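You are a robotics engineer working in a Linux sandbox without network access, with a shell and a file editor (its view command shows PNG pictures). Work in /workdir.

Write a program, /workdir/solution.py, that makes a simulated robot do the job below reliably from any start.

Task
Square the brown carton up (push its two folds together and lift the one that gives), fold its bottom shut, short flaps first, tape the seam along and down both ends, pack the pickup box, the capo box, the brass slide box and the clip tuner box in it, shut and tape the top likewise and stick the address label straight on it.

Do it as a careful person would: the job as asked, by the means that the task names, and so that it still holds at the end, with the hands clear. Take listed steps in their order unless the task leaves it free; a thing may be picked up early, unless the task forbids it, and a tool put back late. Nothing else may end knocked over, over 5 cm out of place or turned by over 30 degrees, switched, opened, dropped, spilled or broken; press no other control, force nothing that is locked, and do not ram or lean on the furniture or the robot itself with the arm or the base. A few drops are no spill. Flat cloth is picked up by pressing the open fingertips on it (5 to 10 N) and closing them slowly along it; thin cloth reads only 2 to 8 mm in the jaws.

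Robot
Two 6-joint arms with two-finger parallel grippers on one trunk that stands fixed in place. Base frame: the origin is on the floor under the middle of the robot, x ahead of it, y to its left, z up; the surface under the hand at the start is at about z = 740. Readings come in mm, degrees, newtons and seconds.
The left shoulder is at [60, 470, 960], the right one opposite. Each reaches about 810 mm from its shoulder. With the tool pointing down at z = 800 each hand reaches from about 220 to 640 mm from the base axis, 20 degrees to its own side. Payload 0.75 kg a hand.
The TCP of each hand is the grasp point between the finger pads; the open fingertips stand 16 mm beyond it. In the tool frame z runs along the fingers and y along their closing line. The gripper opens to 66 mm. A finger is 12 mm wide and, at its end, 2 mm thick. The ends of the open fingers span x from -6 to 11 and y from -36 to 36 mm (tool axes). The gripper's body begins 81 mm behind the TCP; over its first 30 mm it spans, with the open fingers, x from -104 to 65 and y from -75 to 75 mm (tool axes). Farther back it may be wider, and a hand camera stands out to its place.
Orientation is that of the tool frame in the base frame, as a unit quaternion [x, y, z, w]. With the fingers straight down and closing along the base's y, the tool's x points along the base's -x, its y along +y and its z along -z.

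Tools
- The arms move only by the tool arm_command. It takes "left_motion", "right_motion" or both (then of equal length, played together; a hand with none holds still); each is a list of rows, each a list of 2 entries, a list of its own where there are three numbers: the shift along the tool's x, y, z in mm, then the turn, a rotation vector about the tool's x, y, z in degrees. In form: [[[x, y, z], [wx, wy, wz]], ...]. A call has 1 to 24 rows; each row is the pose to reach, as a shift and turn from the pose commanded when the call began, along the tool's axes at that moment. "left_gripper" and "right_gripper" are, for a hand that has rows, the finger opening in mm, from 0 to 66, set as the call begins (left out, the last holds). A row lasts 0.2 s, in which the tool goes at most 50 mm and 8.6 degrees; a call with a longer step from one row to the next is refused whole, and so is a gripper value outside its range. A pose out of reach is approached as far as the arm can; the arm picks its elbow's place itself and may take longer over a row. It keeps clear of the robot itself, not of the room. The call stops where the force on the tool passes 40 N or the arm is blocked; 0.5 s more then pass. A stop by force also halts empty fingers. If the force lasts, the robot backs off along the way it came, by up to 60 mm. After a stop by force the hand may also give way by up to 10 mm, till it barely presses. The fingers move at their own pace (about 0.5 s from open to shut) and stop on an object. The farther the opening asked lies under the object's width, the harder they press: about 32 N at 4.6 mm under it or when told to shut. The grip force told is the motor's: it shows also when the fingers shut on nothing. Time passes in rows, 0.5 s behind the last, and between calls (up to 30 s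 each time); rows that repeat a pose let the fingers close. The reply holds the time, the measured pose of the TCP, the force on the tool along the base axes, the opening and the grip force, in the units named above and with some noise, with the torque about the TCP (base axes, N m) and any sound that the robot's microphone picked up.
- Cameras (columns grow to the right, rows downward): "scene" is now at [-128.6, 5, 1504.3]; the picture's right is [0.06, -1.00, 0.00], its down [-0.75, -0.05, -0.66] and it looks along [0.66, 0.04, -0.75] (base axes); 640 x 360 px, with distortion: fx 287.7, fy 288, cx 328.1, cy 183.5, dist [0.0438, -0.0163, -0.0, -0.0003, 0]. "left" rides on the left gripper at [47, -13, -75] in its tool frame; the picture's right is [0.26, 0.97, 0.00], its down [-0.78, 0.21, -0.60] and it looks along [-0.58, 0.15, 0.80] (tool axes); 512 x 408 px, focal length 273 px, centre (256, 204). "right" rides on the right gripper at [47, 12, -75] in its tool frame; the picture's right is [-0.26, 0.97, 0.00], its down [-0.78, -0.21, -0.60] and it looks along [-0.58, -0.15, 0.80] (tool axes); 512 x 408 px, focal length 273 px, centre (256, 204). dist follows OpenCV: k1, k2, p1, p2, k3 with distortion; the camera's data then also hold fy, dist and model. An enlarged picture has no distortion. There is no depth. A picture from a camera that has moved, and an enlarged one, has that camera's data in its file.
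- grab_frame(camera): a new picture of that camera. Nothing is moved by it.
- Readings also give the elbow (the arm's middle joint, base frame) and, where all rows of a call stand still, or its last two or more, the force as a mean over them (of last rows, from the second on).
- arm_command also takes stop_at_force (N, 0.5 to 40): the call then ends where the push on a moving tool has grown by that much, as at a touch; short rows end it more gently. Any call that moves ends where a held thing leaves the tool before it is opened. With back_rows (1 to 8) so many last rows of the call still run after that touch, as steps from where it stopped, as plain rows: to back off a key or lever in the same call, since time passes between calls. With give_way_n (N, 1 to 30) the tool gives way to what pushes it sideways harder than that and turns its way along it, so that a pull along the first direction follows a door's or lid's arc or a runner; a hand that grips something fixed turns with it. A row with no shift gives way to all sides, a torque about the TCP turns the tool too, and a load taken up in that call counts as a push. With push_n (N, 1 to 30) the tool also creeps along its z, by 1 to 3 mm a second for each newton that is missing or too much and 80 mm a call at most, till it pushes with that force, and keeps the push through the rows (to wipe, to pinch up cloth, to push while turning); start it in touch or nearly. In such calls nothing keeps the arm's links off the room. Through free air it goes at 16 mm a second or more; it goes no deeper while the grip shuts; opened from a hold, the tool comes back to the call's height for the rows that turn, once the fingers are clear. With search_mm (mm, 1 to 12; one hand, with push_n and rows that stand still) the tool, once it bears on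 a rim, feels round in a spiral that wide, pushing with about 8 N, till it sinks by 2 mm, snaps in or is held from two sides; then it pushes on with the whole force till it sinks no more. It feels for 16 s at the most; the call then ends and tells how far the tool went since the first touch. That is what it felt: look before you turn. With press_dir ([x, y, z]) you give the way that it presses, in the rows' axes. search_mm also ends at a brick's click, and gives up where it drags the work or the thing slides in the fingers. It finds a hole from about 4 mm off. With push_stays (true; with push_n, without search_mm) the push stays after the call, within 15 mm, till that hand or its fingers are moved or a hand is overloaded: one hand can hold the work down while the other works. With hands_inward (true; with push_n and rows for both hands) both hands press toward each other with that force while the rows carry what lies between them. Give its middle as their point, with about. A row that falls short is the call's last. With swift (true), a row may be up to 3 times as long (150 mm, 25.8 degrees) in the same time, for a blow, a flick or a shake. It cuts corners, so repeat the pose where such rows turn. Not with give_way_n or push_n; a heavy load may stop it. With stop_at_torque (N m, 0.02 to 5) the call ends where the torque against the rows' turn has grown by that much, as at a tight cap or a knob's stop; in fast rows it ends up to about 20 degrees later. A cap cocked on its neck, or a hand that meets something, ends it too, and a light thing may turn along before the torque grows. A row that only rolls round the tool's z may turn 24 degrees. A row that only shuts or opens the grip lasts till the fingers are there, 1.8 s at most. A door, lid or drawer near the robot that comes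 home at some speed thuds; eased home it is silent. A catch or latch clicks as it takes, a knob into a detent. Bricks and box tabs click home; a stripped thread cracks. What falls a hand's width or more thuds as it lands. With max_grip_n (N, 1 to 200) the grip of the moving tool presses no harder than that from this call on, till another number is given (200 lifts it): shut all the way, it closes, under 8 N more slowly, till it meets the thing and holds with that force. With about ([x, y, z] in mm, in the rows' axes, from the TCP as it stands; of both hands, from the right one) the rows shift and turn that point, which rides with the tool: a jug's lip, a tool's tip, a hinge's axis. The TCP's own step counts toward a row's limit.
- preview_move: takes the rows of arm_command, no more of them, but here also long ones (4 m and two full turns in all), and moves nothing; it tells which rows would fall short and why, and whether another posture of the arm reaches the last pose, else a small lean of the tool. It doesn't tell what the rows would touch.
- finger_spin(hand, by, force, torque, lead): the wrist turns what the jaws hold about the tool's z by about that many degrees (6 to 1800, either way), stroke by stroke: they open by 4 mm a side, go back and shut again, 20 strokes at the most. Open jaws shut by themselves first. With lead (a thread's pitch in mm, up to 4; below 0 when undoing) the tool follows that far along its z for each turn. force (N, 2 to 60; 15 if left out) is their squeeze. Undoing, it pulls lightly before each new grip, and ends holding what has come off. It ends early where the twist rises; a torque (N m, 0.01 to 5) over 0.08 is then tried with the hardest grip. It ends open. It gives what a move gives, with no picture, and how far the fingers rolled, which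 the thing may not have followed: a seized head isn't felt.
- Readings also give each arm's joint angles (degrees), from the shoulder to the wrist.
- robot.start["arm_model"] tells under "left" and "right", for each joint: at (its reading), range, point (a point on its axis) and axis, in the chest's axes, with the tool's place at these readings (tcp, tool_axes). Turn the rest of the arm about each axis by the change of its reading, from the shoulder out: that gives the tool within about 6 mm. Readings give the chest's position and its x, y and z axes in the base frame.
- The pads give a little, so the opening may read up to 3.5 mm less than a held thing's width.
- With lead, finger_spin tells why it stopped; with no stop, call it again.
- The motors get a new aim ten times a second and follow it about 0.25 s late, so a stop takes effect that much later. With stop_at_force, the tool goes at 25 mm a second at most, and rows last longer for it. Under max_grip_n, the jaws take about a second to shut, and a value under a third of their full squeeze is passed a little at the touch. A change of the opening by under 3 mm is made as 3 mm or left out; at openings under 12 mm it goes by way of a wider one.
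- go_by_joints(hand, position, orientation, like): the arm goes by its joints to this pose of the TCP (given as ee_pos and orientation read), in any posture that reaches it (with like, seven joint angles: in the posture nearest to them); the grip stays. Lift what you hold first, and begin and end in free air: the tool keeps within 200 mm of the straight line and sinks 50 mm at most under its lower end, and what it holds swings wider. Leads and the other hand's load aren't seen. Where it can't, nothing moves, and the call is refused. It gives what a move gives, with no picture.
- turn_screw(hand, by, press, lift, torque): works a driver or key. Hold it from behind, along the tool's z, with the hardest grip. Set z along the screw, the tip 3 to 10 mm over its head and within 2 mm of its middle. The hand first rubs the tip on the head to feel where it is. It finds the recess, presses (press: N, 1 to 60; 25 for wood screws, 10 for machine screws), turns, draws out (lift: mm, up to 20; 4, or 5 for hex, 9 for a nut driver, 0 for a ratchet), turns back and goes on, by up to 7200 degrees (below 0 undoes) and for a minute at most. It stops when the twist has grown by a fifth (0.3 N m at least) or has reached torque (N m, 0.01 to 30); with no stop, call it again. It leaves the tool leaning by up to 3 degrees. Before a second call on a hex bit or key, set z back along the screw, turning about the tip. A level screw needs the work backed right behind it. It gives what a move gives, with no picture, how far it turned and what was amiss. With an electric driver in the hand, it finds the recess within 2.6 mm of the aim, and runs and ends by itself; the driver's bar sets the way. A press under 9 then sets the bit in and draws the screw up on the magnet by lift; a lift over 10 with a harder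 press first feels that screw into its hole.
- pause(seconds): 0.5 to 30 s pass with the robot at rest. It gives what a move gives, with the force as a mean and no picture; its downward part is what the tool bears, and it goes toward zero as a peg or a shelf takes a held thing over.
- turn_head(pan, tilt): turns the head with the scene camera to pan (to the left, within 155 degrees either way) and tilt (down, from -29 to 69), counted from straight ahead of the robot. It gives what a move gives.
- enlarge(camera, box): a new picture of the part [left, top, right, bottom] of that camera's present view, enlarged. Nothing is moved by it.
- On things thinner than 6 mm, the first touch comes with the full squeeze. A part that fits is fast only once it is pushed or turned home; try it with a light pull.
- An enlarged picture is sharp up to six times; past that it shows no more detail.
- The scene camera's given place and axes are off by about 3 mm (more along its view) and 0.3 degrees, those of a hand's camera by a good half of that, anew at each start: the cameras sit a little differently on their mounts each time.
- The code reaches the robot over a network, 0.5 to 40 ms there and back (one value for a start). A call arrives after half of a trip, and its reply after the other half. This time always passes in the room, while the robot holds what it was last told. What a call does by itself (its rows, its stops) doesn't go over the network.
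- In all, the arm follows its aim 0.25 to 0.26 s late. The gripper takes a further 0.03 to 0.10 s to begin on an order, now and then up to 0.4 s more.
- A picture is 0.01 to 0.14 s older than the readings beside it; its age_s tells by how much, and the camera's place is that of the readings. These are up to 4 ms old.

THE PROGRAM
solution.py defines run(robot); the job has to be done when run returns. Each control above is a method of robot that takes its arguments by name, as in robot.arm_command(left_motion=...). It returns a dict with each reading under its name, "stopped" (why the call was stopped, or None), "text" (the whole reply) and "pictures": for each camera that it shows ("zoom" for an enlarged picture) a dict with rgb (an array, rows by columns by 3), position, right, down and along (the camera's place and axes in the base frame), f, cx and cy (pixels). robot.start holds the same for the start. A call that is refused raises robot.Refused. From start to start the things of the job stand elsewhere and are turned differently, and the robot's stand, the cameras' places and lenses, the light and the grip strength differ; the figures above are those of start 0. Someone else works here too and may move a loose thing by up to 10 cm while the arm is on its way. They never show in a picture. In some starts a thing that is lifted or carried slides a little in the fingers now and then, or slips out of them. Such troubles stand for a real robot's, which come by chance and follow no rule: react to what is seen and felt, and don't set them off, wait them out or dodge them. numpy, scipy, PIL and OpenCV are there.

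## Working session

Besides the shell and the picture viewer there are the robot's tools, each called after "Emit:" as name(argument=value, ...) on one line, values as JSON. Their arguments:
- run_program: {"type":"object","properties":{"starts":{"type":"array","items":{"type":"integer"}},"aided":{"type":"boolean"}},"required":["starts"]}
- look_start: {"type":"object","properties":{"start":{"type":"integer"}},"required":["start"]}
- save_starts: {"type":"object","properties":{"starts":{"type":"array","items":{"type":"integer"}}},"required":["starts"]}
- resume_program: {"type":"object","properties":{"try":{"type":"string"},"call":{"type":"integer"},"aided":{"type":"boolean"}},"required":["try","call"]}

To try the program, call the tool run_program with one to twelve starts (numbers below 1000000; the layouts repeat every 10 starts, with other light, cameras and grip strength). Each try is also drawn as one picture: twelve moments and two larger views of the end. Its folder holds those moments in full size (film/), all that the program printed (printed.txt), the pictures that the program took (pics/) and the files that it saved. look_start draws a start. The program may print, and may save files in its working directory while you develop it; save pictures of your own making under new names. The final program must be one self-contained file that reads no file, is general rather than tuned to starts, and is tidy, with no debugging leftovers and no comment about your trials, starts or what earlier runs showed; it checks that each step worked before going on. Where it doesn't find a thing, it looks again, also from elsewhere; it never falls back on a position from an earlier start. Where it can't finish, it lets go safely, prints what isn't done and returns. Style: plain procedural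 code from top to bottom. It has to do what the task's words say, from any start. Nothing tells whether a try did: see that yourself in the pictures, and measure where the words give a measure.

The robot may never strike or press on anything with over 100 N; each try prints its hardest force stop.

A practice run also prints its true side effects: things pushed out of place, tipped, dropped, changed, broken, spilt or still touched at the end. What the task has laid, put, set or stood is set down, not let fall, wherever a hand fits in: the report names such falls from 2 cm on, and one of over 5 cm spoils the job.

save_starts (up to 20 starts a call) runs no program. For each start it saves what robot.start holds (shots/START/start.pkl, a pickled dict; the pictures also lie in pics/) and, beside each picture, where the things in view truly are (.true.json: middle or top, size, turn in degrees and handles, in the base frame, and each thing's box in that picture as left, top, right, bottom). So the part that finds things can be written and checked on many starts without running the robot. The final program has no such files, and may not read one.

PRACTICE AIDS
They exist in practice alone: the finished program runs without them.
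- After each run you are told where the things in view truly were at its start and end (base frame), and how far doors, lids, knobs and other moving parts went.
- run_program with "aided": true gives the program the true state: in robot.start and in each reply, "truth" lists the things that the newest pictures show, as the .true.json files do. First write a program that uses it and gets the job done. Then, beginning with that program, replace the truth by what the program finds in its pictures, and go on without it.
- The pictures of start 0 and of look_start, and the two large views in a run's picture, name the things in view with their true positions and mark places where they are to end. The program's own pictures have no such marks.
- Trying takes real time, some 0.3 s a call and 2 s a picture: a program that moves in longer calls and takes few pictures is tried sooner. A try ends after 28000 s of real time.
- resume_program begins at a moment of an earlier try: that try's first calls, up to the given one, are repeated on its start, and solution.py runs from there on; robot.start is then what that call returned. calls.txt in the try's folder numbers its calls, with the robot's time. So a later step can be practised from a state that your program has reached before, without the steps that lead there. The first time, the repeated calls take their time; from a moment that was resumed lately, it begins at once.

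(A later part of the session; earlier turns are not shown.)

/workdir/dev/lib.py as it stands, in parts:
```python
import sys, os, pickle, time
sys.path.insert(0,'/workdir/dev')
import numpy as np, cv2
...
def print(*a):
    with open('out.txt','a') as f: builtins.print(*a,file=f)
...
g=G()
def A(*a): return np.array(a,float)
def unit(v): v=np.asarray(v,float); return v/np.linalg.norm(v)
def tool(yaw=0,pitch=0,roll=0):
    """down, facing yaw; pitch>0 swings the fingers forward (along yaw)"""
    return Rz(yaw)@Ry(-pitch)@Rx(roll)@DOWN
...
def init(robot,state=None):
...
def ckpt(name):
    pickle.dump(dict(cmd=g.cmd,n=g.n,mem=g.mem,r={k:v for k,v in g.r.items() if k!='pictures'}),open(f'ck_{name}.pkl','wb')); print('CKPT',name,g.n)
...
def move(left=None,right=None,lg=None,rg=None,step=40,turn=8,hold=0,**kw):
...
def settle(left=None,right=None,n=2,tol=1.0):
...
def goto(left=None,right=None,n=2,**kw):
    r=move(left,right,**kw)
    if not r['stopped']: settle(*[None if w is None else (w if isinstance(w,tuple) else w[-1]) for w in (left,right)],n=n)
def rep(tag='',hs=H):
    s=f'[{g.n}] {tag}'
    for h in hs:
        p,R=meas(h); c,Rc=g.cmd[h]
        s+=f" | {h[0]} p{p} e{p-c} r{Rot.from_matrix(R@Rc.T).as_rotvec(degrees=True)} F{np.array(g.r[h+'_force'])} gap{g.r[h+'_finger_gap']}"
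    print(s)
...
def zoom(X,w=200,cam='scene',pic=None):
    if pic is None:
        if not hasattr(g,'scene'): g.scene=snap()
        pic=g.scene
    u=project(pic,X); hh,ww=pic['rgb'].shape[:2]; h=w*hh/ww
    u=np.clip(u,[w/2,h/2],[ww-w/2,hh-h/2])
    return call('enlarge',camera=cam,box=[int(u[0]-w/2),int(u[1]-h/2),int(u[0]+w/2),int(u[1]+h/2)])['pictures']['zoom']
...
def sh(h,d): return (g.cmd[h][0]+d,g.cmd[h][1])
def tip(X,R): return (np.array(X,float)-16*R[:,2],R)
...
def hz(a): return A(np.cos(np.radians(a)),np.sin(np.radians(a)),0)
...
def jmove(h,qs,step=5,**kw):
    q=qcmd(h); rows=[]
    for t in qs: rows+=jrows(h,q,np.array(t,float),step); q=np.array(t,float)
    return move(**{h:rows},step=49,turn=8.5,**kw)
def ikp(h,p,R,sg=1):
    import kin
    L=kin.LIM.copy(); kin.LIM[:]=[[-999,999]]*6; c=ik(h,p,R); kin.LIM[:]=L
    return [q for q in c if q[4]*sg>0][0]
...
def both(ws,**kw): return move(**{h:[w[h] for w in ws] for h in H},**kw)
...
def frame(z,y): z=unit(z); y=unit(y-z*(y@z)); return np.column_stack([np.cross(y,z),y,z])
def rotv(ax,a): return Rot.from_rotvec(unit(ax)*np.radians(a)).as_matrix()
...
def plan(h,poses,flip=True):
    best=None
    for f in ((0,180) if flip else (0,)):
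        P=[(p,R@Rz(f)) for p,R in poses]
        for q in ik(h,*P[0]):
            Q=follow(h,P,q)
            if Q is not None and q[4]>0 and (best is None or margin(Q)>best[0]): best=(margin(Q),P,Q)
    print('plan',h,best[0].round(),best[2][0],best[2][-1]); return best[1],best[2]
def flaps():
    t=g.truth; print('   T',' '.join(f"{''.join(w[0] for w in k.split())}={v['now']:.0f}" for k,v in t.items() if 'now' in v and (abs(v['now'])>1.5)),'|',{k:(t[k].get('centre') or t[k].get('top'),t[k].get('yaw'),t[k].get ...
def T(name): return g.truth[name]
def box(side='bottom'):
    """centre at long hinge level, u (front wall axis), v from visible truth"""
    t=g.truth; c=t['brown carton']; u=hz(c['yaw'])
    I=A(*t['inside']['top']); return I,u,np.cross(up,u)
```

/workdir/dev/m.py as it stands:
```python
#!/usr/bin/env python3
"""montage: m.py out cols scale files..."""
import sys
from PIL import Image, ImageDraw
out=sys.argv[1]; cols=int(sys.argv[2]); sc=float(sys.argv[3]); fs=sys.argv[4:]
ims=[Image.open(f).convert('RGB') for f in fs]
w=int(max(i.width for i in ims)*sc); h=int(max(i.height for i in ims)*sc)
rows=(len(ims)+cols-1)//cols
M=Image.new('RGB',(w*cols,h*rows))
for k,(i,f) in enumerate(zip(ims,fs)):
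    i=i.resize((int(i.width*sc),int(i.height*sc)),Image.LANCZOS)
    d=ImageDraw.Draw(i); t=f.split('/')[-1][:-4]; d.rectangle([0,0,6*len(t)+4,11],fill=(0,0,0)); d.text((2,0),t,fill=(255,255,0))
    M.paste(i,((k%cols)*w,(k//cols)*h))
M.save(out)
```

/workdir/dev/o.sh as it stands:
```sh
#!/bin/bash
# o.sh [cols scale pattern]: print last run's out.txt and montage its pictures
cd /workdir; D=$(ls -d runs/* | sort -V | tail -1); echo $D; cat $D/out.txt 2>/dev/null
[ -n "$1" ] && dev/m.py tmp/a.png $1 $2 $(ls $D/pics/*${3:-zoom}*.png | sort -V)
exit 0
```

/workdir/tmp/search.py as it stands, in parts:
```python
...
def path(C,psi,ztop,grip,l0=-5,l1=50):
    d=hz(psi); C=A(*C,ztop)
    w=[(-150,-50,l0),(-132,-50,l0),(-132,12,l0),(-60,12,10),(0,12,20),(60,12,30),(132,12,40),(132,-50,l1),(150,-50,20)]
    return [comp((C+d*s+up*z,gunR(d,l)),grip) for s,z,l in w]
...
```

View /workdir/tmp/a.png

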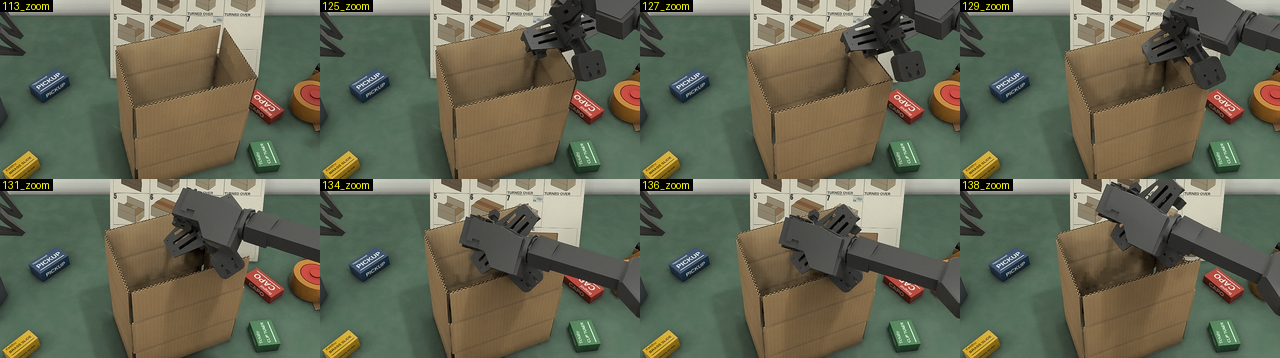

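```bash
cd /workdir; cat > solution.py <<'E'
import sys; sys.path.insert(0,'/workdir/dev')
from lib import *
def look(): zoom(A(450,-30,920),240); flaps()
def run(robot):
    init(robot,'/workdir/runs/032_start0/ck_45.pkl')
    u=hz(-73); v=np.cross(up,u); d=-u; Hg=A(463,-176,923)+15*v
    n=lambda a:up*np.cos(np.radians(a))+d*np.sin(np.radians(a))
    def pose(a,t,rho=72,side=0):
        R=frame(-n(t)*np.cos(.35)+v*np.sin(.35),-n(t+90))
        return (Hg+rho*n(a)+side*n(t+90),R)
    off=g.cmd['right'][0]-pose(45,45)[0]; print(off)
    def fp(a,t,gap=40,o=0):
        R=pose(a,t)[1]; return (Hg+off+57*n(a)-(2+o)*n(a+90)+gap/2*n(t+90)-16*R[:,2],R)
    move(right=fp(50,45),rg=40,step=9,hold=1); look()
    move(right=[fp(50+k*10,45-k*10) for k in range(1,5)],step=9,hold=2); rep('90',['right']); look()
    move(right=fp(90,0,o=45),step=9,hold=2); look()
    for a in (110,130):
        move(right=[fp(b,0) for b in range(70,a+1,10)],step=9,hold=2); rep(str(a),['right']); look()
        move(right=[fp(b,0) for b in range(a,59,-10)],step=9,hold=2); look()
    move(right=sh('right',up*90)); look(); ckpt('one')
E
```

```text
(no output)
```

Emit:
resume_program(try="032_start0", call=105, aided=true)

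```text
start 0: the program ran to its end; ended at 141 s after 17 calls; force stops 0; side effects: none; picture: runs/033_start0/film.png
truly, at the start (base frame, mm): brown carton middle [452.0, 88.0, 742.0], turned -81.0 degrees; pickup box middle [623.0, 274.0, 758.0], turned -42.0 degrees; brown carton inside top [408.0, 81.0, 828.0], turned -81.0 degrees; capo box middle [549.0, -303.0, 753.0], turned 36.0 degrees; brass slide box middle [365.0, 306.0, 757.0], turned -17.0 degrees; clip tuner box middle [388.0, -270.0, 755.0], turned 7.0 degrees; address label middle [459.0, 448.0, 815.0], turned -105.0 degrees; brown carton back bottom flap middle [385.0, -94.0, 752.0], turned to 0.0 degrees (shut 90.0, open 0.0); brown carton left bottom flap middle [358.0, 109.0, 749.0], turned to 0.0 degrees (shut 90.0, open 0.0); brown carton front bottom flap middle [359.0, 74.0, 742.0], turned to 0.0 degrees (shut 90.0, open 0.0); brown carton left wall middle [447.0, 123.0, 749.0], turned to 2.0 degrees (shut 90.0, open 0.0); brown carton back wall middle [477.0, -80.0, 752.0], turned to 178.0 degrees (shut 90.0, open 0.0); label feeder middle [484.0, 441.0, 777.0], turned -105.0 degrees; brown carton left top flap middle [536.0, 136.0, 749.0], turned to 0.0 degrees (shut 90.0, open 0.0); brown carton front top flap middle [545.0, 102.0, 742.0], turned to 0.0 degrees (shut 90.0, open 0.0); brown carton back top flap middle [570.0, -66.0, 752.0], turned to 0.0 degrees (shut 90.0, open 0.0)
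truly, at the end (base frame, mm): brown carton middle [334.0, -65.0, 876.0], turned -72.0 degrees; pickup box middle [623.0, 274.0, 758.0], turned -42.0 degrees; brown carton inside top [417.0, -38.0, 921.0], turned -72.0 degrees; capo box middle [549.0, -303.0, 753.0], turned 36.0 degrees; brass slide box middle [353.0, 288.0, 757.0], turned -40.0 degrees; clip tuner box middle [388.0, -270.0, 755.0], turned 7.0 degrees; address label middle [459.0, 448.0, 815.0], turned -105.0 degrees; brown carton right bottom flap middle [446.0, -123.0, 948.0], turned to 54.5 degrees (shut 90.0, open 0.0); brown carton back bottom flap middle [502.0, -16.0, 970.0], turned to -1.4 degrees (shut 90.0, open 0.0); brown carton front bottom flap middle [335.0, -65.0, 970.0], turned to 1.4 degrees (shut 90.0, open 0.0); brown carton right wall middle [456.0, -156.0, 876.0], turned to 87.9 degrees (shut 90.0, open 0.0); brown carton back wall middle [501.0, -16.0, 876.0], turned to 92.1 degrees (shut 90.0, open 0.0); brown carton left bottom flap middle [380.0, 74.0, 966.0], turned to 1.3 degrees (shut 90.0, open 0.0); brown carton left wall middle [379.0, 75.0, 876.0], turned to 87.9 degrees (shut 90.0, open 0.0); brown carton right top flap middle [456.0, -156.0, 787.0], turned to -0.0 degrees (shut 90.0, open 0.0); brown carton back top flap middle [501.0, -16.0, 783.0], turned to 0.5 degrees (shut 90.0, open 0.0)
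truly, parts that move: brown carton back bottom flap turns from 90 (shut) to 0 (open) degrees: 0 at the start, -1.5 to 0 on the way, -1.4 at the end; brown carton left bottom flap turns from 90 (shut) to 0 (open) degrees: 0 at the start, 0 to 1.4 on the way, 1.3 at the end; brown carton front bottom flap turns from 90 (shut) to 0 (open) degrees: 0 at the start, 0 to 4.5 on the way, 1.4 at the end; brown carton left wall turns from 90 (shut) to 0 (open) degrees: 2 at the start, 2 to 88.8 on the way, 87.9 at the end; brown carton back wall turns from 90 (shut) to 0 (open) degrees: 178 at the start, 91.2 to 178 on the way, 92.1 at the end; brown carton left top flap turns from 90 (shut) to 0 (open) degrees: 0 at the start, 0 to 0 on the way, 0 at the end; brown carton front top flap turns from 90 (shut) to 0 (open) degrees: 0 at the start, 0 to 1.3 on the way, 1.3 at the end; brown carton back top flap turns from 90 (shut) to 0 (open) degrees: 0 at the start, -0.1 to 3.6 on the way, 0.5 at the end
```

```bash
cd /workdir; dev/o.sh 4 0.5 | cut -c1-260
```

```text
runs/033_start0
[ 1.2  3.1 -4.2]
   T rbf=31 rw=86 fbf=4 bw=94 lw=86 | {'brown carton': ([335.0, -65.0, 876.0], -67.0, 90), 'inside': ([415.0, -31.0, 921.0], -67.0, None)} []
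[109] 90 | r p[449.  -87.7 939.9] e[-1.4  7.6  5.9] r[ 0.8 -1.5  0.6] F[5.7 9.7 4.5] gap39.4
   T rbf=83 rw=88 bw=92 lw=88 | {'brown carton': ([337.0, -65.0, 876.0], -68.0, 90), 'inside': ([417.0, -32.0, 921.0], -68.0, None)} []
   T rbf=48 rw=87 bw=93 lw=87 | {'brown carton': ([331.0, -60.0, 876.0], -69.0, 90), 'inside': ([412.0, -29.0, 921.0], -69.0, None)} []
[113] 110 | r p[452.9 -89.8 941. ] e[ 1.3  9.3 24.8] r[ 1.9 -2.9  1.3] F[ 0.5  3.4 12. ] gap41.5
   T rbf=83 rw=88 bw=92 btf=4 lw=88 | {'brown carton': ([338.0, -57.0, 877.0], -69.0, 90), 'inside': ([419.0, -27.0, 922.0], -69.0, None)} []
   T rbf=61 rw=88 bw=92 lw=88 | {'brown carton': ([333.0, -65.0, 876.0], -70.0, 90), 'inside': ([415.0, -35.0, 921.0], -70.0, None)} []
[117] 130 | r p[453.3 -93.1 930.4] e[-1.  14.9 31.7] r[ 2.9 -3.   0.9] F[ 1.9  6.9 21. ] gap39.7
   T rbf=98 rw=88 bw=92 btf=3 lw=88 | {'brown carton': ([339.0, -61.0, 876.0], -70.0, 90), 'inside': ([420.0, -31.0, 921.0], -70.0, None)} []
   T rbf=78 rw=88 bw=92 lw=88 | {'brown carton': ([334.0, -65.0, 876.0], -72.0, 90), 'inside': ([417.0, -38.0, 921.0], -72.0, None)} []
   T rbf=54 rw=88 bw=92 lw=88 | {'brown carton': ([334.0, -65.0, 876.0], -72.0, 90), 'inside': ([417.0, -38.0, 921.0], -72.0, None)} []
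CKPT one 122
```

View /workdir/tmp/a.png

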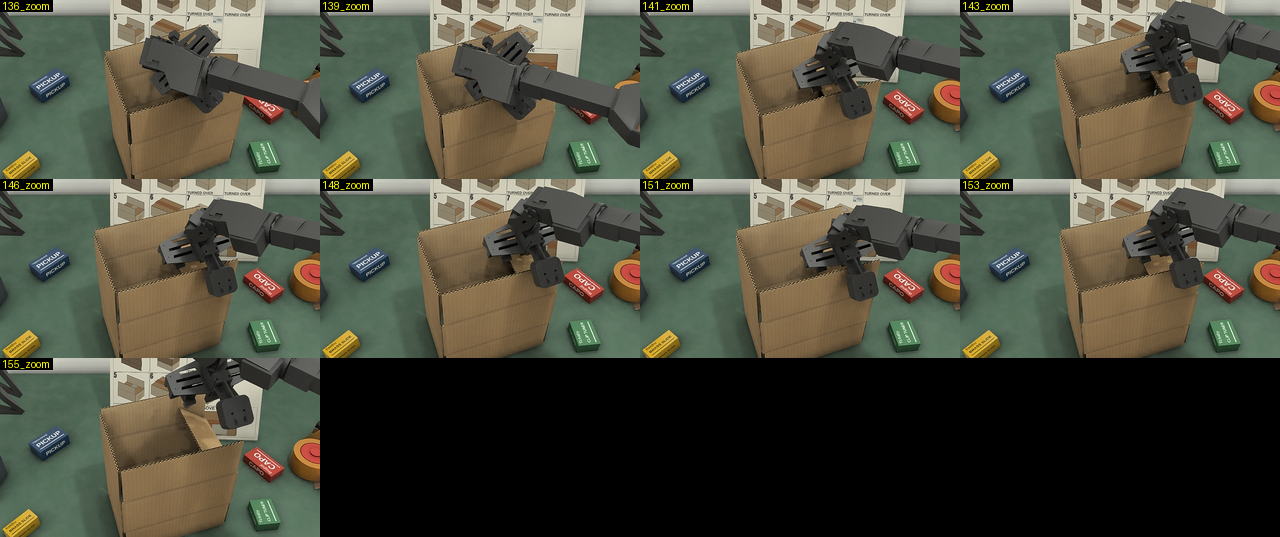

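```bash
cd /workdir
cat >> dev/lib.py <<'E'
def fold(h,Hg,d,sl,end,look,pinch=True,a1=45,gap=40):
    """Hg hinge point, d inward, sl: horizontal vector along hinge * sin(slant), fingers point along it"""
    n=lambda a:up*np.cos(np.radians(a))+d*np.sin(np.radians(a))
    c=np.sqrt(1-sl@sl); sg=np.sign(np.cross(d,-up)@-sl)
    def ori(t): return frame(-n(t)*c+sl,sg*n(t+90))
    def pose(a,rho=72): return (Hg+rho*n(a)+(rho-72)*0,ori(a))
    def fp(a,t,o=0):
        R=ori(t); return (Hg+57*n(a)-(2+o)*n(a+90)+gap/2*n(t+90)-16*R[:,2],R)
    way=[fp(a,max(0,a1+5-(a-a1-5)*1.2)) for a in range(a1+5,end+1,5)]
    if pinch:
        P,Q=plan(h,[pose(0,125),pose(0)]+[pose(a) for a in range(0,a1+1,15)]+way,flip=False)
        jmove(h,[ikp(h,P[0][0]+A(0,0,40),P[0][1]),Q[0]],**{h[0]+'g':50})
        goto(**{h:P[0]}); move(**{h:sh(h,P[1][0]-P[0][0])},step=15); settle(**{h:P[1]},n=1)
        off=g.cmd[h][0]-P[1][0]-3*up; o=lambda p:(p[0]+off,p[1])
        move(**{h[0]+'g':0},hold=3)
        move(**{h:[o(pose(b)) for b in range(5,a1+1,5)]},step=10); rep('45',[h]); look()
    else:
        o=lambda p:p; way=[fp(a,0) for a in range(50,end+1,5)]
        jmove(h,[ikp(h,way[0][0]+A(0,0,110),way[0][1])],**{h[0]+'g':gap}); goto(**{h:(way[0][0]+up*30-d*10,way[0][1])})
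    move(**{h:[o(p) for p in way],h[0]+'g':gap},step=10,hold=2); rep('end',[h]); look()
    move(**{h:sh(h,up*130)},step=15); look()
E
cat > solution.py <<'E'
import sys; sys.path.insert(0,'/workdir/dev')
from lib import *
def look(): zoom(A(450,-30,920),240); flaps()
def run(robot):
    init(robot,'/workdir/runs/033_start0/ck_one.pkl')
    u=hz(-72); v=np.cross(up,u)
    fold('right',A(456,-156,923)+20*v,-u,v*.35,135,look,False)
    move(right=sh('right',A(-50,-200,30))); look()
    fold('left',A(*T('left bottom flap')['pivot'])+20*v,u,v*.35,135,look)
    move(left=sh('left',A(-50,200,30))); look(); ckpt('short')
    fold('right',A(*T('front bottom flap')['pivot'])+20*u,v,-u*.5,90,look)
E
```

```text
(no output)
```

Emit:
resume_program(try="033_start0", call=122, aided=true)

```text
start 0: the program crashed; ended at 162 s after 12 calls; force stops 0; side effects: none; picture: runs/034_start0/film.png
truly, at the start (base frame, mm): brown carton middle [452.0, 88.0, 742.0], turned -81.0 degrees; pickup box middle [623.0, 274.0, 758.0], turned -42.0 degrees; brown carton inside top [408.0, 81.0, 828.0], turned -81.0 degrees; capo box middle [549.0, -303.0, 753.0], turned 36.0 degrees; brass slide box middle [365.0, 306.0, 757.0], turned -17.0 degrees; clip tuner box middle [388.0, -270.0, 755.0], turned 7.0 degrees; address label middle [459.0, 448.0, 815.0], turned -105.0 degrees; brown carton back bottom flap middle [385.0, -94.0, 752.0], turned to 0.0 degrees (shut 90.0, open 0.0); brown carton left bottom flap middle [358.0, 109.0, 749.0], turned to 0.0 degrees (shut 90.0, open 0.0); brown carton front bottom flap middle [359.0, 74.0, 742.0], turned to 0.0 degrees (shut 90.0, open 0.0); brown carton left wall middle [447.0, 123.0, 749.0], turned to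 2.0 degrees (shut 90.0, open 0.0); brown carton back wall middle [477.0, -80.0, 752.0], turned to 178.0 degrees (shut 90.0, open 0.0); label feeder middle [484.0, 441.0, 777.0], turned -105.0 degrees; brown carton left top flap middle [536.0, 136.0, 749.0], turned to 0.0 degrees (shut 90.0, open 0.0); brown carton front top flap middle [545.0, 102.0, 742.0], turned to 0.0 degrees (shut 90.0, open 0.0); brown carton back top flap middle [570.0, -66.0, 752.0], turned to 0.0 degrees (shut 90.0, open 0.0)
truly, at the end (base frame, mm): brown carton middle [333.0, -75.0, 876.0], turned -73.0 degrees; pickup box middle [623.0, 274.0, 758.0], turned -42.0 degrees; brown carton inside top [416.0, -50.0, 921.0], turned -73.0 degrees; capo box middle [549.0, -303.0, 753.0], turned 36.0 degrees; brass slide box middle [353.0, 288.0, 757.0], turned -40.0 degrees; clip tuner box middle [388.0, -270.0, 755.0], turned 7.0 degrees; address label middle [459.0, 448.0, 815.0], turned -105.0 degrees; brown carton right bottom flap middle [443.0, -133.0, 943.0], turned to 62.1 degrees (shut 90.0, open 0.0); brown carton left bottom flap middle [382.0, 63.0, 966.0], turned to 1.3 degrees (shut 90.0, open 0.0); brown carton right wall middle [453.0, -170.0, 876.0], turned to 87.6 degrees (shut 90.0, open 0.0); brown carton front bottom flap middle [335.0, -75.0, 970.0], turned to 1.4 degrees (shut 90.0, open 0.0); brown carton left wall middle [382.0, 64.0, 876.0], turned to 87.6 degrees (shut 90.0, open 0.0); brown carton back bottom flap middle [502.0, -31.0, 970.0], turned to -1.4 degrees (shut 90.0, open 0.0); brown carton right top flap middle [453.0, -170.0, 787.0], turned to -0.0 degrees (shut 90.0, open 0.0); brown carton back wall middle [501.0, -31.0, 876.0], turned to 92.4 degrees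 (shut 90.0, open 0.0); brown carton left top flap middle [382.0, 64.0, 787.0], turned to 0.0 degrees (shut 90.0, open 0.0)
truly, parts that move: brown carton back bottom flap turns from 90 (shut) to 0 (open) degrees: 0 at the start, -1.5 to 0 on the way, -1.4 at the end; brown carton left bottom flap turns from 90 (shut) to 0 (open) degrees: 0 at the start, 0 to 1.3 on the way, 1.3 at the end; brown carton front bottom flap turns from 90 (shut) to 0 (open) degrees: 0 at the start, 0 to 4.5 on the way, 1.4 at the end; brown carton left wall turns from 90 (shut) to 0 (open) degrees: 2 at the start, 2 to 88 on the way, 87.6 at the end; brown carton back wall turns from 90 (shut) to 0 (open) degrees: 178 at the start, 92 to 178 on the way, 92.4 at the end; brown carton left top flap turns from 90 (shut) to 0 (open) degrees: 0 at the start, 0 to 0 on the way, 0 at the end; brown carton front top flap turns from 90 (shut) to 0 (open) degrees: 0 at the start, 0 to 1.4 on the way, 1.4 at the end; brown carton back top flap turns from 90 (shut) to 0 (open) degrees: 0 at the start, 0 to 3.6 on the way, 0.5 at the end
Traceback (most recent call last):
  File "solution.py", line 9, in run
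    fold('left',A(*T('left bottom flap')['pivot'])+20*v,u,v*.35,135,look)
    ~~~~^^^^^^^^^^^^^^^^^^^^^^^^^^^^^^^^^^^^^^^^^^^^^^^^^^^^^^^^^^^^^^^^^
  File "/workdir/dev/lib.py", line 243, in fold
    P,Q=plan(h,[pose(0,125),pose(0)]+[pose(a) for a in range(0,a1+1,15)]+way,flip=False)
        ~~~~^^^^^^^^^^^^^^^^^^^^^^^^^^^^^^^^^^^^^^^^^^^^^^^^^^^^^^^^^^^^^^^^^^^^^^^^^^^^
  File "/workdir/dev/lib.py", line 225, in plan
    print('plan',h,best[0].round(),best[2][0],best[2][-1]); return best[1],best[2]
                   ~~~~^^^
TypeError: 'NoneType' object is not subscriptable
```

```bash
cd /workdir; dev/o.sh 4 0.5 | cut -c1-260
```

```text
runs/034_start0
[128] end | r p[449.1 -83.7 911.3] e[-1.5  9.2 12.2] r[ 1.3 -1.3  0.6] F[1.4 2.8 5.7] gap39.4
   T rbf=116 bw=92 rw=88 lw=88 | {'brown carton': ([335.0, -65.0, 876.0], -72.0, 90), 'inside': ([417.0, -37.0, 921.0], -72.0, None)} []
   T rbf=62 bw=92 rw=88 lw=88 | {'brown carton': ([333.0, -75.0, 876.0], -73.0, 90), 'inside': ([416.0, -50.0, 921.0], -73.0, None)} []
   T rbf=62 rw=88 lw=88 bw=92 | {'brown carton': ([333.0, -75.0, 876.0], -73.0, 90), 'inside': ([416.0, -50.0, 921.0], -73.0, None)} []
```

View /workdir/tmp/a.png

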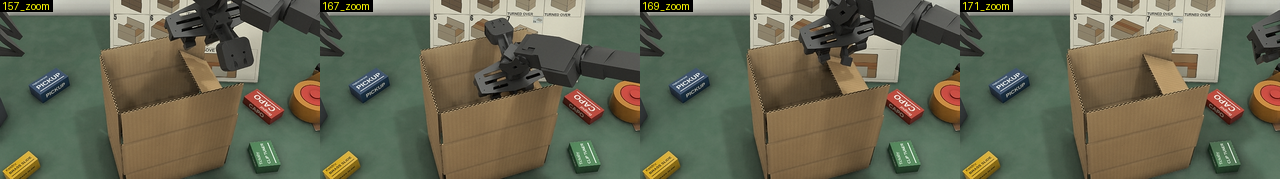

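```bash
cd /workdir; cat > solution.py <<'E'
import sys; sys.path.insert(0,'/workdir/dev')
from lib import *
def look(): zoom(A(450,-30,920),240); flaps()
def geo():
    I,u,v=box(); a=T('right wall')['now'] if 'right wall' in g.truth else T('left wall')['now']; w=rotv(up,a)@u
    F=A(*T('brown carton')['centre']); C=F+85*w; C[2]=923; return C,u,w
def run(robot):
    init(robot,'/workdir/runs/029_start0/ck_stand.pkl'); look()
    C,u,v=geo(); fold('right',C+119*u+20*v,-np.cross(v,up),v*.35,125,look,a1=35)
    C,u,v=geo(); fold('right',C-119*u+20*v,np.cross(v,up),v*.4,125,look,a1=35)
    move(right=sh('right',A(-50,-250,30))); look(); ckpt('short')
    C,u,v=geo(); fold('left',C+85*v+4*up,-np.cross(up,u),u*.55,90,look,a1=35); ckpt('long1')
    C,u,v=geo(); fold('left',C-85*v+4*up,np.cross(up,u),u*.6,90,look,a1=35); ckpt('long2')
E
```

```text
(no output)
```

Emit:
resume_program(try="029_start0", call=90, aided=true)

```text
start 0: the program crashed; ended at 102 s after 2 calls; force stops 0; side effects: none; picture: runs/035_start0/film.png
truly, at the start (base frame, mm): brown carton middle [452.0, 88.0, 742.0], turned -81.0 degrees; pickup box middle [623.0, 274.0, 758.0], turned -42.0 degrees; brown carton inside top [408.0, 81.0, 828.0], turned -81.0 degrees; capo box middle [549.0, -303.0, 753.0], turned 36.0 degrees; brass slide box middle [365.0, 306.0, 757.0], turned -17.0 degrees; clip tuner box middle [388.0, -270.0, 755.0], turned 7.0 degrees; address label middle [459.0, 448.0, 815.0], turned -105.0 degrees; brown carton back bottom flap middle [385.0, -94.0, 752.0], turned to 0.0 degrees (shut 90.0, open 0.0); brown carton left bottom flap middle [358.0, 109.0, 749.0], turned to 0.0 degrees (shut 90.0, open 0.0); brown carton front bottom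 flap middle [359.0, 74.0, 742.0], turned to 0.0 degrees (shut 90.0, open 0.0); brown carton left wall middle [447.0, 123.0, 749.0], turned to 2.0 degrees (shut 90.0, open 0.0); brown carton back wall middle [477.0, -80.0, 752.0], turned to 178.0 degrees (shut 90.0, open 0.0); label feeder middle [484.0, 441.0, 777.0], turned -105.0 degrees; brown carton left top flap middle [536.0, 136.0, 749.0], turned to 0.0 degrees (shut 90.0, open 0.0); brown carton front top flap middle [545.0, 102.0, 742.0], turned to 0.0 degrees (shut 90.0, open 0.0); brown carton back top flap middle [570.0, -66.0, 752.0], turned to 0.0 degrees (shut 90.0, open 0.0)
truly, at the end (base frame, mm): brown carton middle [382.0, -134.0, 876.0], turned -40.0 degrees; pickup box middle [623.0, 274.0, 758.0], turned -42.0 degrees; brown carton inside top [438.0, -68.0, 921.0], turned -40.0 degrees; capo box middle [549.0, -303.0, 753.0], turned 36.0 degrees; brass slide box middle [353.0, 288.0, 757.0], turned -40.0 degrees; clip tuner box middle [388.0, -270.0, 755.0], turned 7.0 degrees; address label middle [459.0, 448.0, 815.0], turned -105.0 degrees; brown carton left bottom flap middle [351.0, 5.0, 966.0], turned to 1.4 degrees (shut 90.0, open 0.0); brown carton front bottom flap middle [383.0, -134.0, 970.0], turned to 1.1 degrees (shut 90.0, open 0.0); brown carton right bottom flap middle [537.0, -152.0, 966.0], turned to -1.1 degrees (shut 90.0, open 0.0); brown carton back bottom flap middle [505.0, -11.0, 970.0], turned to -0.5 degrees (shut 90.0, open 0.0); brown carton left wall middle [350.0, 6.0, 876.0], turned to 85.2 degrees (shut 90.0, open 0.0); brown carton back wall middle [505.0, -11.0, 876.0], turned to 94.8 degrees (shut 90.0, open 0.0); brown carton right wall middle [537.0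, -151.0, 876.0], turned to 85.2 degrees (shut 90.0, open 0.0); red tape gun middle [516.0, -443.0, 769.0], turned 5.0 degrees; brown carton left top flap middle [350.0, 6.0, 787.0], turned to 0.0 degrees (shut 90.0, open 0.0)
truly, parts that move: brown carton back bottom flap turns from 90 (shut) to 0 (open) degrees: 0 at the start, -2.7 to 0 on the way, -0.5 at the end; brown carton left bottom flap turns from 90 (shut) to 0 (open) degrees: 0 at the start, 0 to 1.6 on the way, 1.4 at the end; brown carton front bottom flap turns from 90 (shut) to 0 (open) degrees: 0 at the start, 0 to 1.2 on the way, 1.1 at the end; brown carton left wall turns from 90 (shut) to 0 (open) degrees: 2 at the start, 2 to 86.3 on the way, 85.2 at the end; brown carton back wall turns from 90 (shut) to 0 (open) degrees: 178 at the start, 93.7 to 178 on the way, 94.8 at the end; brown carton left top flap turns from 90 (shut) to 0 (open) degrees: 0 at the start, 0 to 0 on the way, 0 at the end; brown carton front top flap turns from 90 (shut) to 0 (open) degrees: 0 at the start, 0 to 1.4 on the way, 1.4 at the end; brown carton back top flap turns from 90 (shut) to 0 (open) degrees: 0 at the start, 0 to 0 on the way, 0 at the end
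Traceback (most recent call last):
  File "solution.py", line 9, in run
    C,u,v=geo(); fold('right',C+119*u+20*v,-np.cross(v,up),v*.35,125,look,a1=35)
                 ~~~~^^^^^^^^^^^^^^^^^^^^^^^^^^^^^^^^^^^^^^^^^^^^^^^^^^^^^^^^^^^
  File "/workdir/dev/lib.py", line 244, in fold
    jmove(h,[ikp(h,P[0][0]+A(0,0,40),P[0][1]),Q[0]],**{h[0]+'g':50})
             ~~~^^^^^^^^^^^^^^^^^^^^^^^^^^^^^
  File "/workdir/dev/lib.py", line 177, in ikp
    return [q for q in c if q[4]*sg>0][0]
           ~~~~~~~~~~~~~~~~~~~~~~~~~~~^^^
IndexError: list index out of range
```

```bash
cd /workdir; dev/o.sh 4 0.5 | cut -c1-200
```

```text
runs/035_start0
   T lw=85 bw=95 rw=85 | {'brown carton': ([382.0, -134.0, 876.0], -40.0, 90), 'inside': ([438.0, -68.0, 921.0], -40.0, None)} []
plan right 7.0 [ 33.   38.   37.5   4.3  84.5 -11.9] [40.4 34.1 71.6  2.1 53.9 -5.7]
```

View /workdir/tmp/a.png

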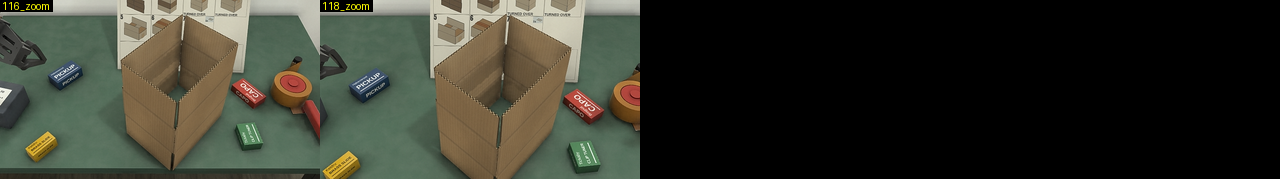

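```bash
cd /workdir; python3 - <<'E'
s=open('dev/lib.py').read()
s=s.replace("P,Q=plan(h,[pose(0,125),pose(0)]","P,Q=plan(h,[(pose(0)[0]-ori(0)[:,2]*55,ori(0)),pose(0)]")
s=s.replace("jmove(h,[ikp(h,P[0][0]+A(0,0,40),P[0][1]),Q[0]],**{h[0]+'g':50})","jmove(h,[ikp(h,P[0][0]+A(0,0,40)-unit(sl)*60,P[0][1]),Q[0]],**{h[0]+'g':50})")
s=s.replace("move(**{h:sh(h,up*130)},step=15); look()","move(**{h:[sh(h,up*60),sh(h,up*150-unit(sl)*50)]},step=15); look()")
open('dev/lib.py','w').write(s)
s=open('solution.py').read().replace('v*.35','v*.45').replace('v*.4,','v*.45,').replace('+20*v','+25*v')
open('solution.py','w').write(s)
E
```

```text
(no output)
```

Emit:
resume_program(try="029_start0", call=90, aided=true)

```text
start 0: the program crashed; ended at 162 s after 42 calls; force stops 0; side effects: none; picture: runs/036_start0/film.png
truly, at the start (base frame, mm): brown carton middle [452.0, 88.0, 742.0], turned -81.0 degrees; pickup box middle [623.0, 274.0, 758.0], turned -42.0 degrees; brown carton inside top [408.0, 81.0, 828.0], turned -81.0 degrees; capo box middle [549.0, -303.0, 753.0], turned 36.0 degrees; brass slide box middle [365.0, 306.0, 757.0], turned -17.0 degrees; clip tuner box middle [388.0, -270.0, 755.0], turned 7.0 degrees; address label middle [459.0, 448.0, 815.0], turned -105.0 degrees; brown carton back bottom flap middle [385.0, -94.0, 752.0], turned to 0.0 degrees (shut 90.0, open 0.0); brown carton left bottom flap middle [358.0, 109.0, 749.0], turned to 0.0 degrees (shut 90.0, open 0.0); brown carton front bottom flap middle [359.0, 74.0, 742.0], turned to 0.0 degrees (shut 90.0, open 0.0); brown carton left wall middle [447.0, 123.0, 749.0], turned to 2.0 degrees (shut 90.0, open 0.0); brown carton back wall middle [477.0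, -80.0, 752.0], turned to 178.0 degrees (shut 90.0, open 0.0); label feeder middle [484.0, 441.0, 777.0], turned -105.0 degrees; brown carton left top flap middle [536.0, 136.0, 749.0], turned to 0.0 degrees (shut 90.0, open 0.0); brown carton front top flap middle [545.0, 102.0, 742.0], turned to 0.0 degrees (shut 90.0, open 0.0); brown carton back top flap middle [570.0, -66.0, 752.0], turned to 0.0 degrees (shut 90.0, open 0.0)
truly, at the end (base frame, mm): brown carton middle [313.0, -177.0, 876.0], turned -41.0 degrees; pickup box middle [623.0, 274.0, 758.0], turned -42.0 degrees; brown carton inside top [370.0, -112.0, 921.0], turned -41.0 degrees; capo box middle [549.0, -303.0, 753.0], turned 36.0 degrees; brass slide box middle [353.0, 288.0, 757.0], turned -40.0 degrees; clip tuner box middle [381.0, -288.0, 755.0], turned 1.0 degrees; brown carton back bottom flap middle [439.0, -58.0, 970.0], turned to 0.3 degrees (shut 90.0, open 0.0); brown carton left bottom flap middle [288.0, -42.0, 966.0], turned to 8.6 degrees (shut 90.0, open 0.0); brown carton front bottom flap middle [312.0, -178.0, 970.0], turned to -1.1 degrees (shut 90.0, open 0.0); brown carton right bottom flap middle [462.0, -192.0, 966.0], turned to 10.9 degrees (shut 90.0, open 0.0); brown carton back wall middle [439.0, -58.0, 876.0], turned to 95.8 degrees (shut 90.0, open 0.0); brown carton left wall middle [284.0, -38.0, 876.0], turned to 84.2 degrees (shut 90.0, open 0.0); brown carton right wall middle [468.0, -197.0, 876.0], turned to 84.2 degrees (shut 90.0, open 0.0); brown carton back top flap middle [439.0, -58.0, 783.0], turned to 0.2 degrees (shut 90.0, open 0.0); brown carton left top flap middle [284.0, -38.0, 787.0], turned to 0.2 degrees (shut 90.0, open 0.0); brown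 carton front top flap middle [313.0, -177.0, 783.0], turned to 1.2 degrees (shut 90.0, open 0.0)
truly, parts that move: brown carton back bottom flap turns from 90 (shut) to 0 (open) degrees: 0 at the start, -3.9 to 0.4 on the way, 0.3 at the end; brown carton left bottom flap turns from 90 (shut) to 0 (open) degrees: 0 at the start, -2.1 to 28.9 on the way, 8.6 at the end; brown carton front bottom flap turns from 90 (shut) to 0 (open) degrees: 0 at the start, -1.9 to 1.1 on the way, -1.1 at the end; brown carton left wall turns from 90 (shut) to 0 (open) degrees: 2 at the start, 2 to 86.2 on the way, 84.2 at the end; brown carton back wall turns from 90 (shut) to 0 (open) degrees: 178 at the start, 93.8 to 178 on the way, 95.8 at the end; brown carton left top flap turns from 90 (shut) to 0 (open) degrees: 0 at the start, 0 to 2.7 on the way, 0.2 at the end; brown carton front top flap turns from 90 (shut) to 0 (open) degrees: 0 at the start, -3.1 to 1.8 on the way, 1.2 at the end; brown carton back top flap turns from 90 (shut) to 0 (open) degrees: 0 at the start, -0.2 to 5.9 on the way, 0.2 at the end
Traceback (most recent call last):
  File "solution.py", line 13, in run
    C,u,v=geo(); fold('left',C-85*v+4*up,np.cross(up,u),u*.6,90,look,a1=35); ckpt('long2')
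                 ~~~~^^^^^^^^^^^^^^^^^^^^^^^^^^^^^^^^^^^^^^^^^^^^^^^^^^^^^^
  File "/workdir/dev/lib.py", line 243, in fold
    P,Q=plan(h,[(pose(0)[0]-ori(0)[:,2]*55,ori(0)),pose(0)]+[pose(a) for a in range(0,a1+1,15)]+way,flip=False)
        ~~~~^^^^^^^^^^^^^^^^^^^^^^^^^^^^^^^^^^^^^^^^^^^^^^^^^^^^^^^^^^^^^^^^^^^^^^^^^^^^^^^^^^^^^^^^^^^^^^^^^^^
  File "/workdir/dev/lib.py", line 225, in plan
    print('plan',h,best[0].round(),best[2][0],best[2][-1]); return best[1],best[2]
                   ~~~~^^^
TypeError: 'NoneType' object is not subscriptable
```

```bash
cd /workdir; dev/o.sh 4 0.5 | cut -c1-200
```

```text
runs/036_start0
   T lw=85 bw=95 rw=85 | {'brown carton': ([382.0, -134.0, 876.0], -40.0, 90), 'inside': ([438.0, -68.0, 921.0], -40.0, None)} []
plan right 31.0 [ 32.   25.7  60.9   6.4  67.4 -14.3] [40.2 31.4 78.2  3.2 43.8 -6.8]
[99] 45 | r p[525.5 -96.8 986.6] e[1.3 2.1 9.5] r[ 1.5 -0.4 -0.3] F[0.8 0.  3. ] gap2.5
   T rbf=33 rw=86 bw=94 lw=86 | {'brown carton': ([381.0, -127.0, 881.0], -37.0, 90), 'inside': ([432.0, -56.0, 926.0], -37.0, None)} []
[101] end | r p[512.4 -80.9 948. ] e[12.1  4.4 46.6] r[ 3.1 -5.1  0.2] F[ 3.1  2.4 24. ] gap40.6
   T rbf=20 rw=86 bw=94 btf=5 ftf=-3 | {'brown carton': ([356.0, -106.0, 885.0], -33.0, 90), 'inside': ([407.0, -35.0, 930.0], -33.0, None)} []
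   T rbf=11 rw=86 bw=94 lw=86 ftf=2 | {'brown carton': ([343.0, -105.0, 876.0], -34.0, 90), 'inside': ([391.0, -33.0, 921.0], -34.0, None)} []
plan right 38.0 [67.  21.3 67.8 -7.6 65.2 17.1] [58.4 27.4 84.9 -4.7 41.2  9.8]
[112] 45 | r p[347.4  26.9 994.8] e[-2.1  3.1 15.7] r[ 1.3 -2.   0.1] F[0.9 2.9 6.1] gap2.5
   T lbf=29 lw=86 bw=94 rbf=11 rw=86 | {'brown carton': ([349.0, -105.0, 876.0], -31.0, 90), 'inside': ([394.0, -31.0, 921.0], -31.0, None)} []
[114] end | r p[365.4  17.5 945.8] e[-0.4 15.9 42.4] r[ 4.7 -2.6  0.4] F[-1.9  1.1 22.6] gap41.2
   T lbf=22 lw=80 bw=100 fbf=-2 ltf=3 btf=6 rbf=11 | {'brown carton': ([350.0, -119.0, 889.0], -40.0, 90), 'inside': ([400.0, -47.0, 932.0], -40.0, None)} []
   T lbf=9 lw=79 rbf=11 bw=101 rw=79 | {'brown carton': ([350.0, -132.0, 876.0], -40.0, 90), 'inside': ([406.0, -66.0, 921.0], -40.0, None)} []
   T lbf=9 rbf=11 lw=79 rw=79 bw=101 | {'brown carton': ([350.0, -132.0, 876.0], -40.0, 90), 'inside': ([406.0, -66.0, 921.0], -40.0, None)} []
CKPT short 119
plan left -13.0 [52.1 33.1 50.6 -7.4 63.7 13.5] [ 59.5  45.   49.  -13.   54.9  24. ]
  STOP short
  NOTE left hand out of reach, approached as far as the arm can : row 7 (row 7: the arm is stretched; short by 3.0 mm and 3.0 degrees)
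[127] 45 | l p[ 462.3  -52.5 1009.4] e[0. 0. 0.] r[0. 0. 0.] F[-1.7  5.2 10.6] gap13.3
   T bw=100 rbf=11 lbf=9 rw=80 lw=80 | {'brown carton': ([334.0, -148.0, 873.0], -43.0, 86), 'inside': ([391.0, -87.0, 924.0], -43.0, None)} []
[129] end | l p[430.2 -73.2 957.1] e[ 3.9  1.7 10.1] r[ 1.2 -1.8 -1.3] F[ 6.  -7.3 19.5] gap40.9
   T bbf=-4 bw=96 rbf=11 lbf=9 rw=84 lw=84 | {'brown carton': ([312.0, -176.0, 879.0], -43.0, 91), 'inside': ([371.0, -111.0, 922.0], -43.0, None)} []
   T lbf=9 rbf=11 bw=96 lw=84 rw=84 | {'brown carton': ([313.0, -177.0, 876.0], -41.0, 90), 'inside': ([370.0, -112.0, 921.0], -41.0, None)} []
CKPT long1 132
```

View /workdir/tmp/a.png

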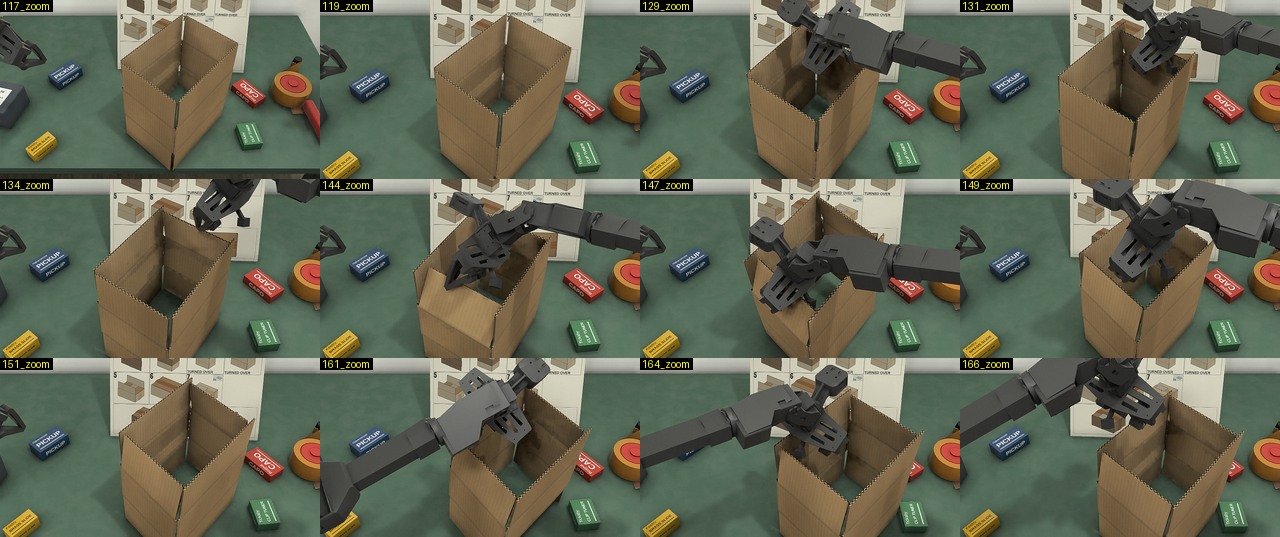

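```bash
cd /workdir
cat >> dev/lib.py <<'E'
def geo():
    I,u,v=box(); a=T('right wall')['now'] if 'right wall' in g.truth else T('left wall')['now']; w=rotv(up,a)@u
    F=A(*T('brown carton')['centre']); C=F+85*w; C[2]=F[2]+47; return C,u,w
E
cat > solution.py <<'E'
import sys; sys.path.insert(0,'/workdir/dev')
from lib import *
def look(): zoom(A(450,-30,920),240); flaps()
def run(robot):
    init(robot,'/workdir/runs/029_start0/ck_stand.pkl'); look()
    C,u,w=geo(); v=np.cross(up,u); yaw=T('brown carton')['yaw']
    def pose(x,y,t):
        L=tip(C-u*(121.5-x+4)+up*y,tool(yaw,t))
        R=tip(C+u*(121.5-x+2)+up*y,rotv(v,-t*.0+0)@rotv(np.cross(up,u),t*.6)@tool(yaw+90,25))
        return dict(left=L,right=R)
    arc=lambda a,r=52:(r*np.sin(np.radians(a)),r*np.cos(np.radians(a)))
    way=[pose(-28,78,5),pose(-10,70,3),pose(0,62,2),pose(8,55,2),pose(*arc(20),3)]+[pose(*arc(a),min(28,(a-15)*.6)) for a in range(30,121,10)]
    for h in H:
        P,Q=plan(h,[p[h] for p in way],flip=False)
        jmove(h,[ikp(h,P[0][0]+A(-50,0,45),P[0][1]),Q[0]],**{h[0]+'g':0 if h=='right' else 60})
    goto(**way[0]); rep('before'); look(); ckpt('ready')
    off={h:g.cmd[h][0]-way[0][h][0]-3*up for h in H}; way=[{h:(p[h][0]+off[h],p[h][1]) for h in H} for p in way]
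    for a,b in ((1,3),(3,5),(5,7),(7,10),(10,12),(12,15)):
        both(way[a:b],step=6,hold=1); rep(''); look()
    move(left=sh('left',up*110-u*50),right=sh('right',up*110-v*50),step=15); look(); ckpt('short')
E
```

```text
(no output)
```

Emit:
resume_program(try="029_start0", call=90, aided=true)

```text
start 0: the program ran to its end; ended at 126 s after 22 calls; force stops 0; side effects: none; picture: runs/037_start0/film.png
truly, at the start (base frame, mm): brown carton middle [452.0, 88.0, 742.0], turned -81.0 degrees; pickup box middle [623.0, 274.0, 758.0], turned -42.0 degrees; brown carton inside top [408.0, 81.0, 828.0], turned -81.0 degrees; capo box middle [549.0, -303.0, 753.0], turned 36.0 degrees; brass slide box middle [365.0, 306.0, 757.0], turned -17.0 degrees; clip tuner box middle [388.0, -270.0, 755.0], turned 7.0 degrees; address label middle [459.0, 448.0, 815.0], turned -105.0 degrees; brown carton back bottom flap middle [385.0, -94.0, 752.0], turned to 0.0 degrees (shut 90.0, open 0.0); brown carton left bottom flap middle [358.0, 109.0, 749.0], turned to 0.0 degrees (shut 90.0, open 0.0); brown carton front bottom flap middle [359.0, 74.0, 742.0], turned to 0.0 degrees (shut 90.0, open 0.0); brown carton left wall middle [447.0, 123.0, 749.0], turned to 2.0 degrees (shut 90.0, open 0.0); brown carton back wall middle [477.0, -80.0, 752.0], turned to 178.0 degrees (shut 90.0, open 0.0); label feeder middle [484.0, 441.0, 777.0], turned -105.0 degrees; brown carton left top flap middle [536.0, 136.0, 749.0], turned to 0.0 degrees (shut 90.0, open 0.0); brown carton front top flap middle [545.0, 102.0, 742.0], turned to 0.0 degrees (shut 90.0, open 0.0); brown carton back top flap middle [570.0, -66.0, 752.0], turned to 0.0 degrees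 (shut 90.0, open 0.0)
truly, at the end (base frame, mm): brown carton middle [329.0, -182.0, 876.0], turned -26.0 degrees; pickup box middle [623.0, 274.0, 758.0], turned -42.0 degrees; brown carton inside top [367.0, -105.0, 921.0], turned -26.0 degrees; capo box middle [549.0, -303.0, 753.0], turned 36.0 degrees; brass slide box middle [353.0, 288.0, 757.0], turned -40.0 degrees; clip tuner box middle [388.0, -270.0, 755.0], turned 7.0 degrees; address label middle [459.0, 448.0, 815.0], turned -105.0 degrees; brown carton right bottom flap middle [485.0, -161.0, 961.0], turned to 29.9 degrees (shut 90.0, open 0.0); brown carton left bottom flap middle [285.0, -70.0, 966.0], turned to 5.7 degrees (shut 90.0, open 0.0); brown carton back bottom flap middle [458.0, -51.0, 969.0], turned to -14.7 degrees (shut 90.0, open 0.0); brown carton right wall middle [500.0, -176.0, 876.0], turned to 70.4 degrees (shut 90.0, open 0.0); brown carton front bottom flap middle [328.0, -183.0, 970.0], turned to -1.3 degrees (shut 90.0, open 0.0); brown carton left wall middle [282.0, -67.0, 876.0], turned to 70.4 degrees (shut 90.0, open 0.0); brown carton back wall middle [453.0, -61.0, 876.0], turned to 109.6 degrees (shut 90.0, open 0.0); brown carton right top flap middle [500.0, -177.0, 787.0], turned to -0.5 degrees (shut 90.0, open 0.0); brown carton left top flap middle [282.0, -67.0, 787.0], turned to 0.0 degrees (shut 90.0, open 0.0)
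truly, parts that move: brown carton back bottom flap turns from 90 (shut) to 0 (open) degrees: 0 at the start, -32.4 to 0 on the way, -14.7 at the end; brown carton left bottom flap turns from 90 (shut) to 0 (open) degrees: 0 at the start, 0 to 17 on the way, 5.7 at the end; brown carton front bottom flap turns from 90 (shut) to 0 (open) degrees: 0 at the start, -5.8 to 1.1 on the way, -1.3 at the end; brown carton left wall turns from 90 (shut) to 0 (open) degrees: 2 at the start, 2 to 85.2 on the way, 70.4 at the end; brown carton back wall turns from 90 (shut) to 0 (open) degrees: 178 at the start, 94.8 to 178 on the way, 109.6 at the end; brown carton left top flap turns from 90 (shut) to 0 (open) degrees: 0 at the start, 0 to 0 on the way, 0 at the end; brown carton front top flap turns from 90 (shut) to 0 (open) degrees: 0 at the start, 0 to 1.4 on the way, 1.4 at the end; brown carton back top flap turns from 90 (shut) to 0 (open) degrees: 0 at the start, 0 to 6.2 on the way, 6.2 at the end
```

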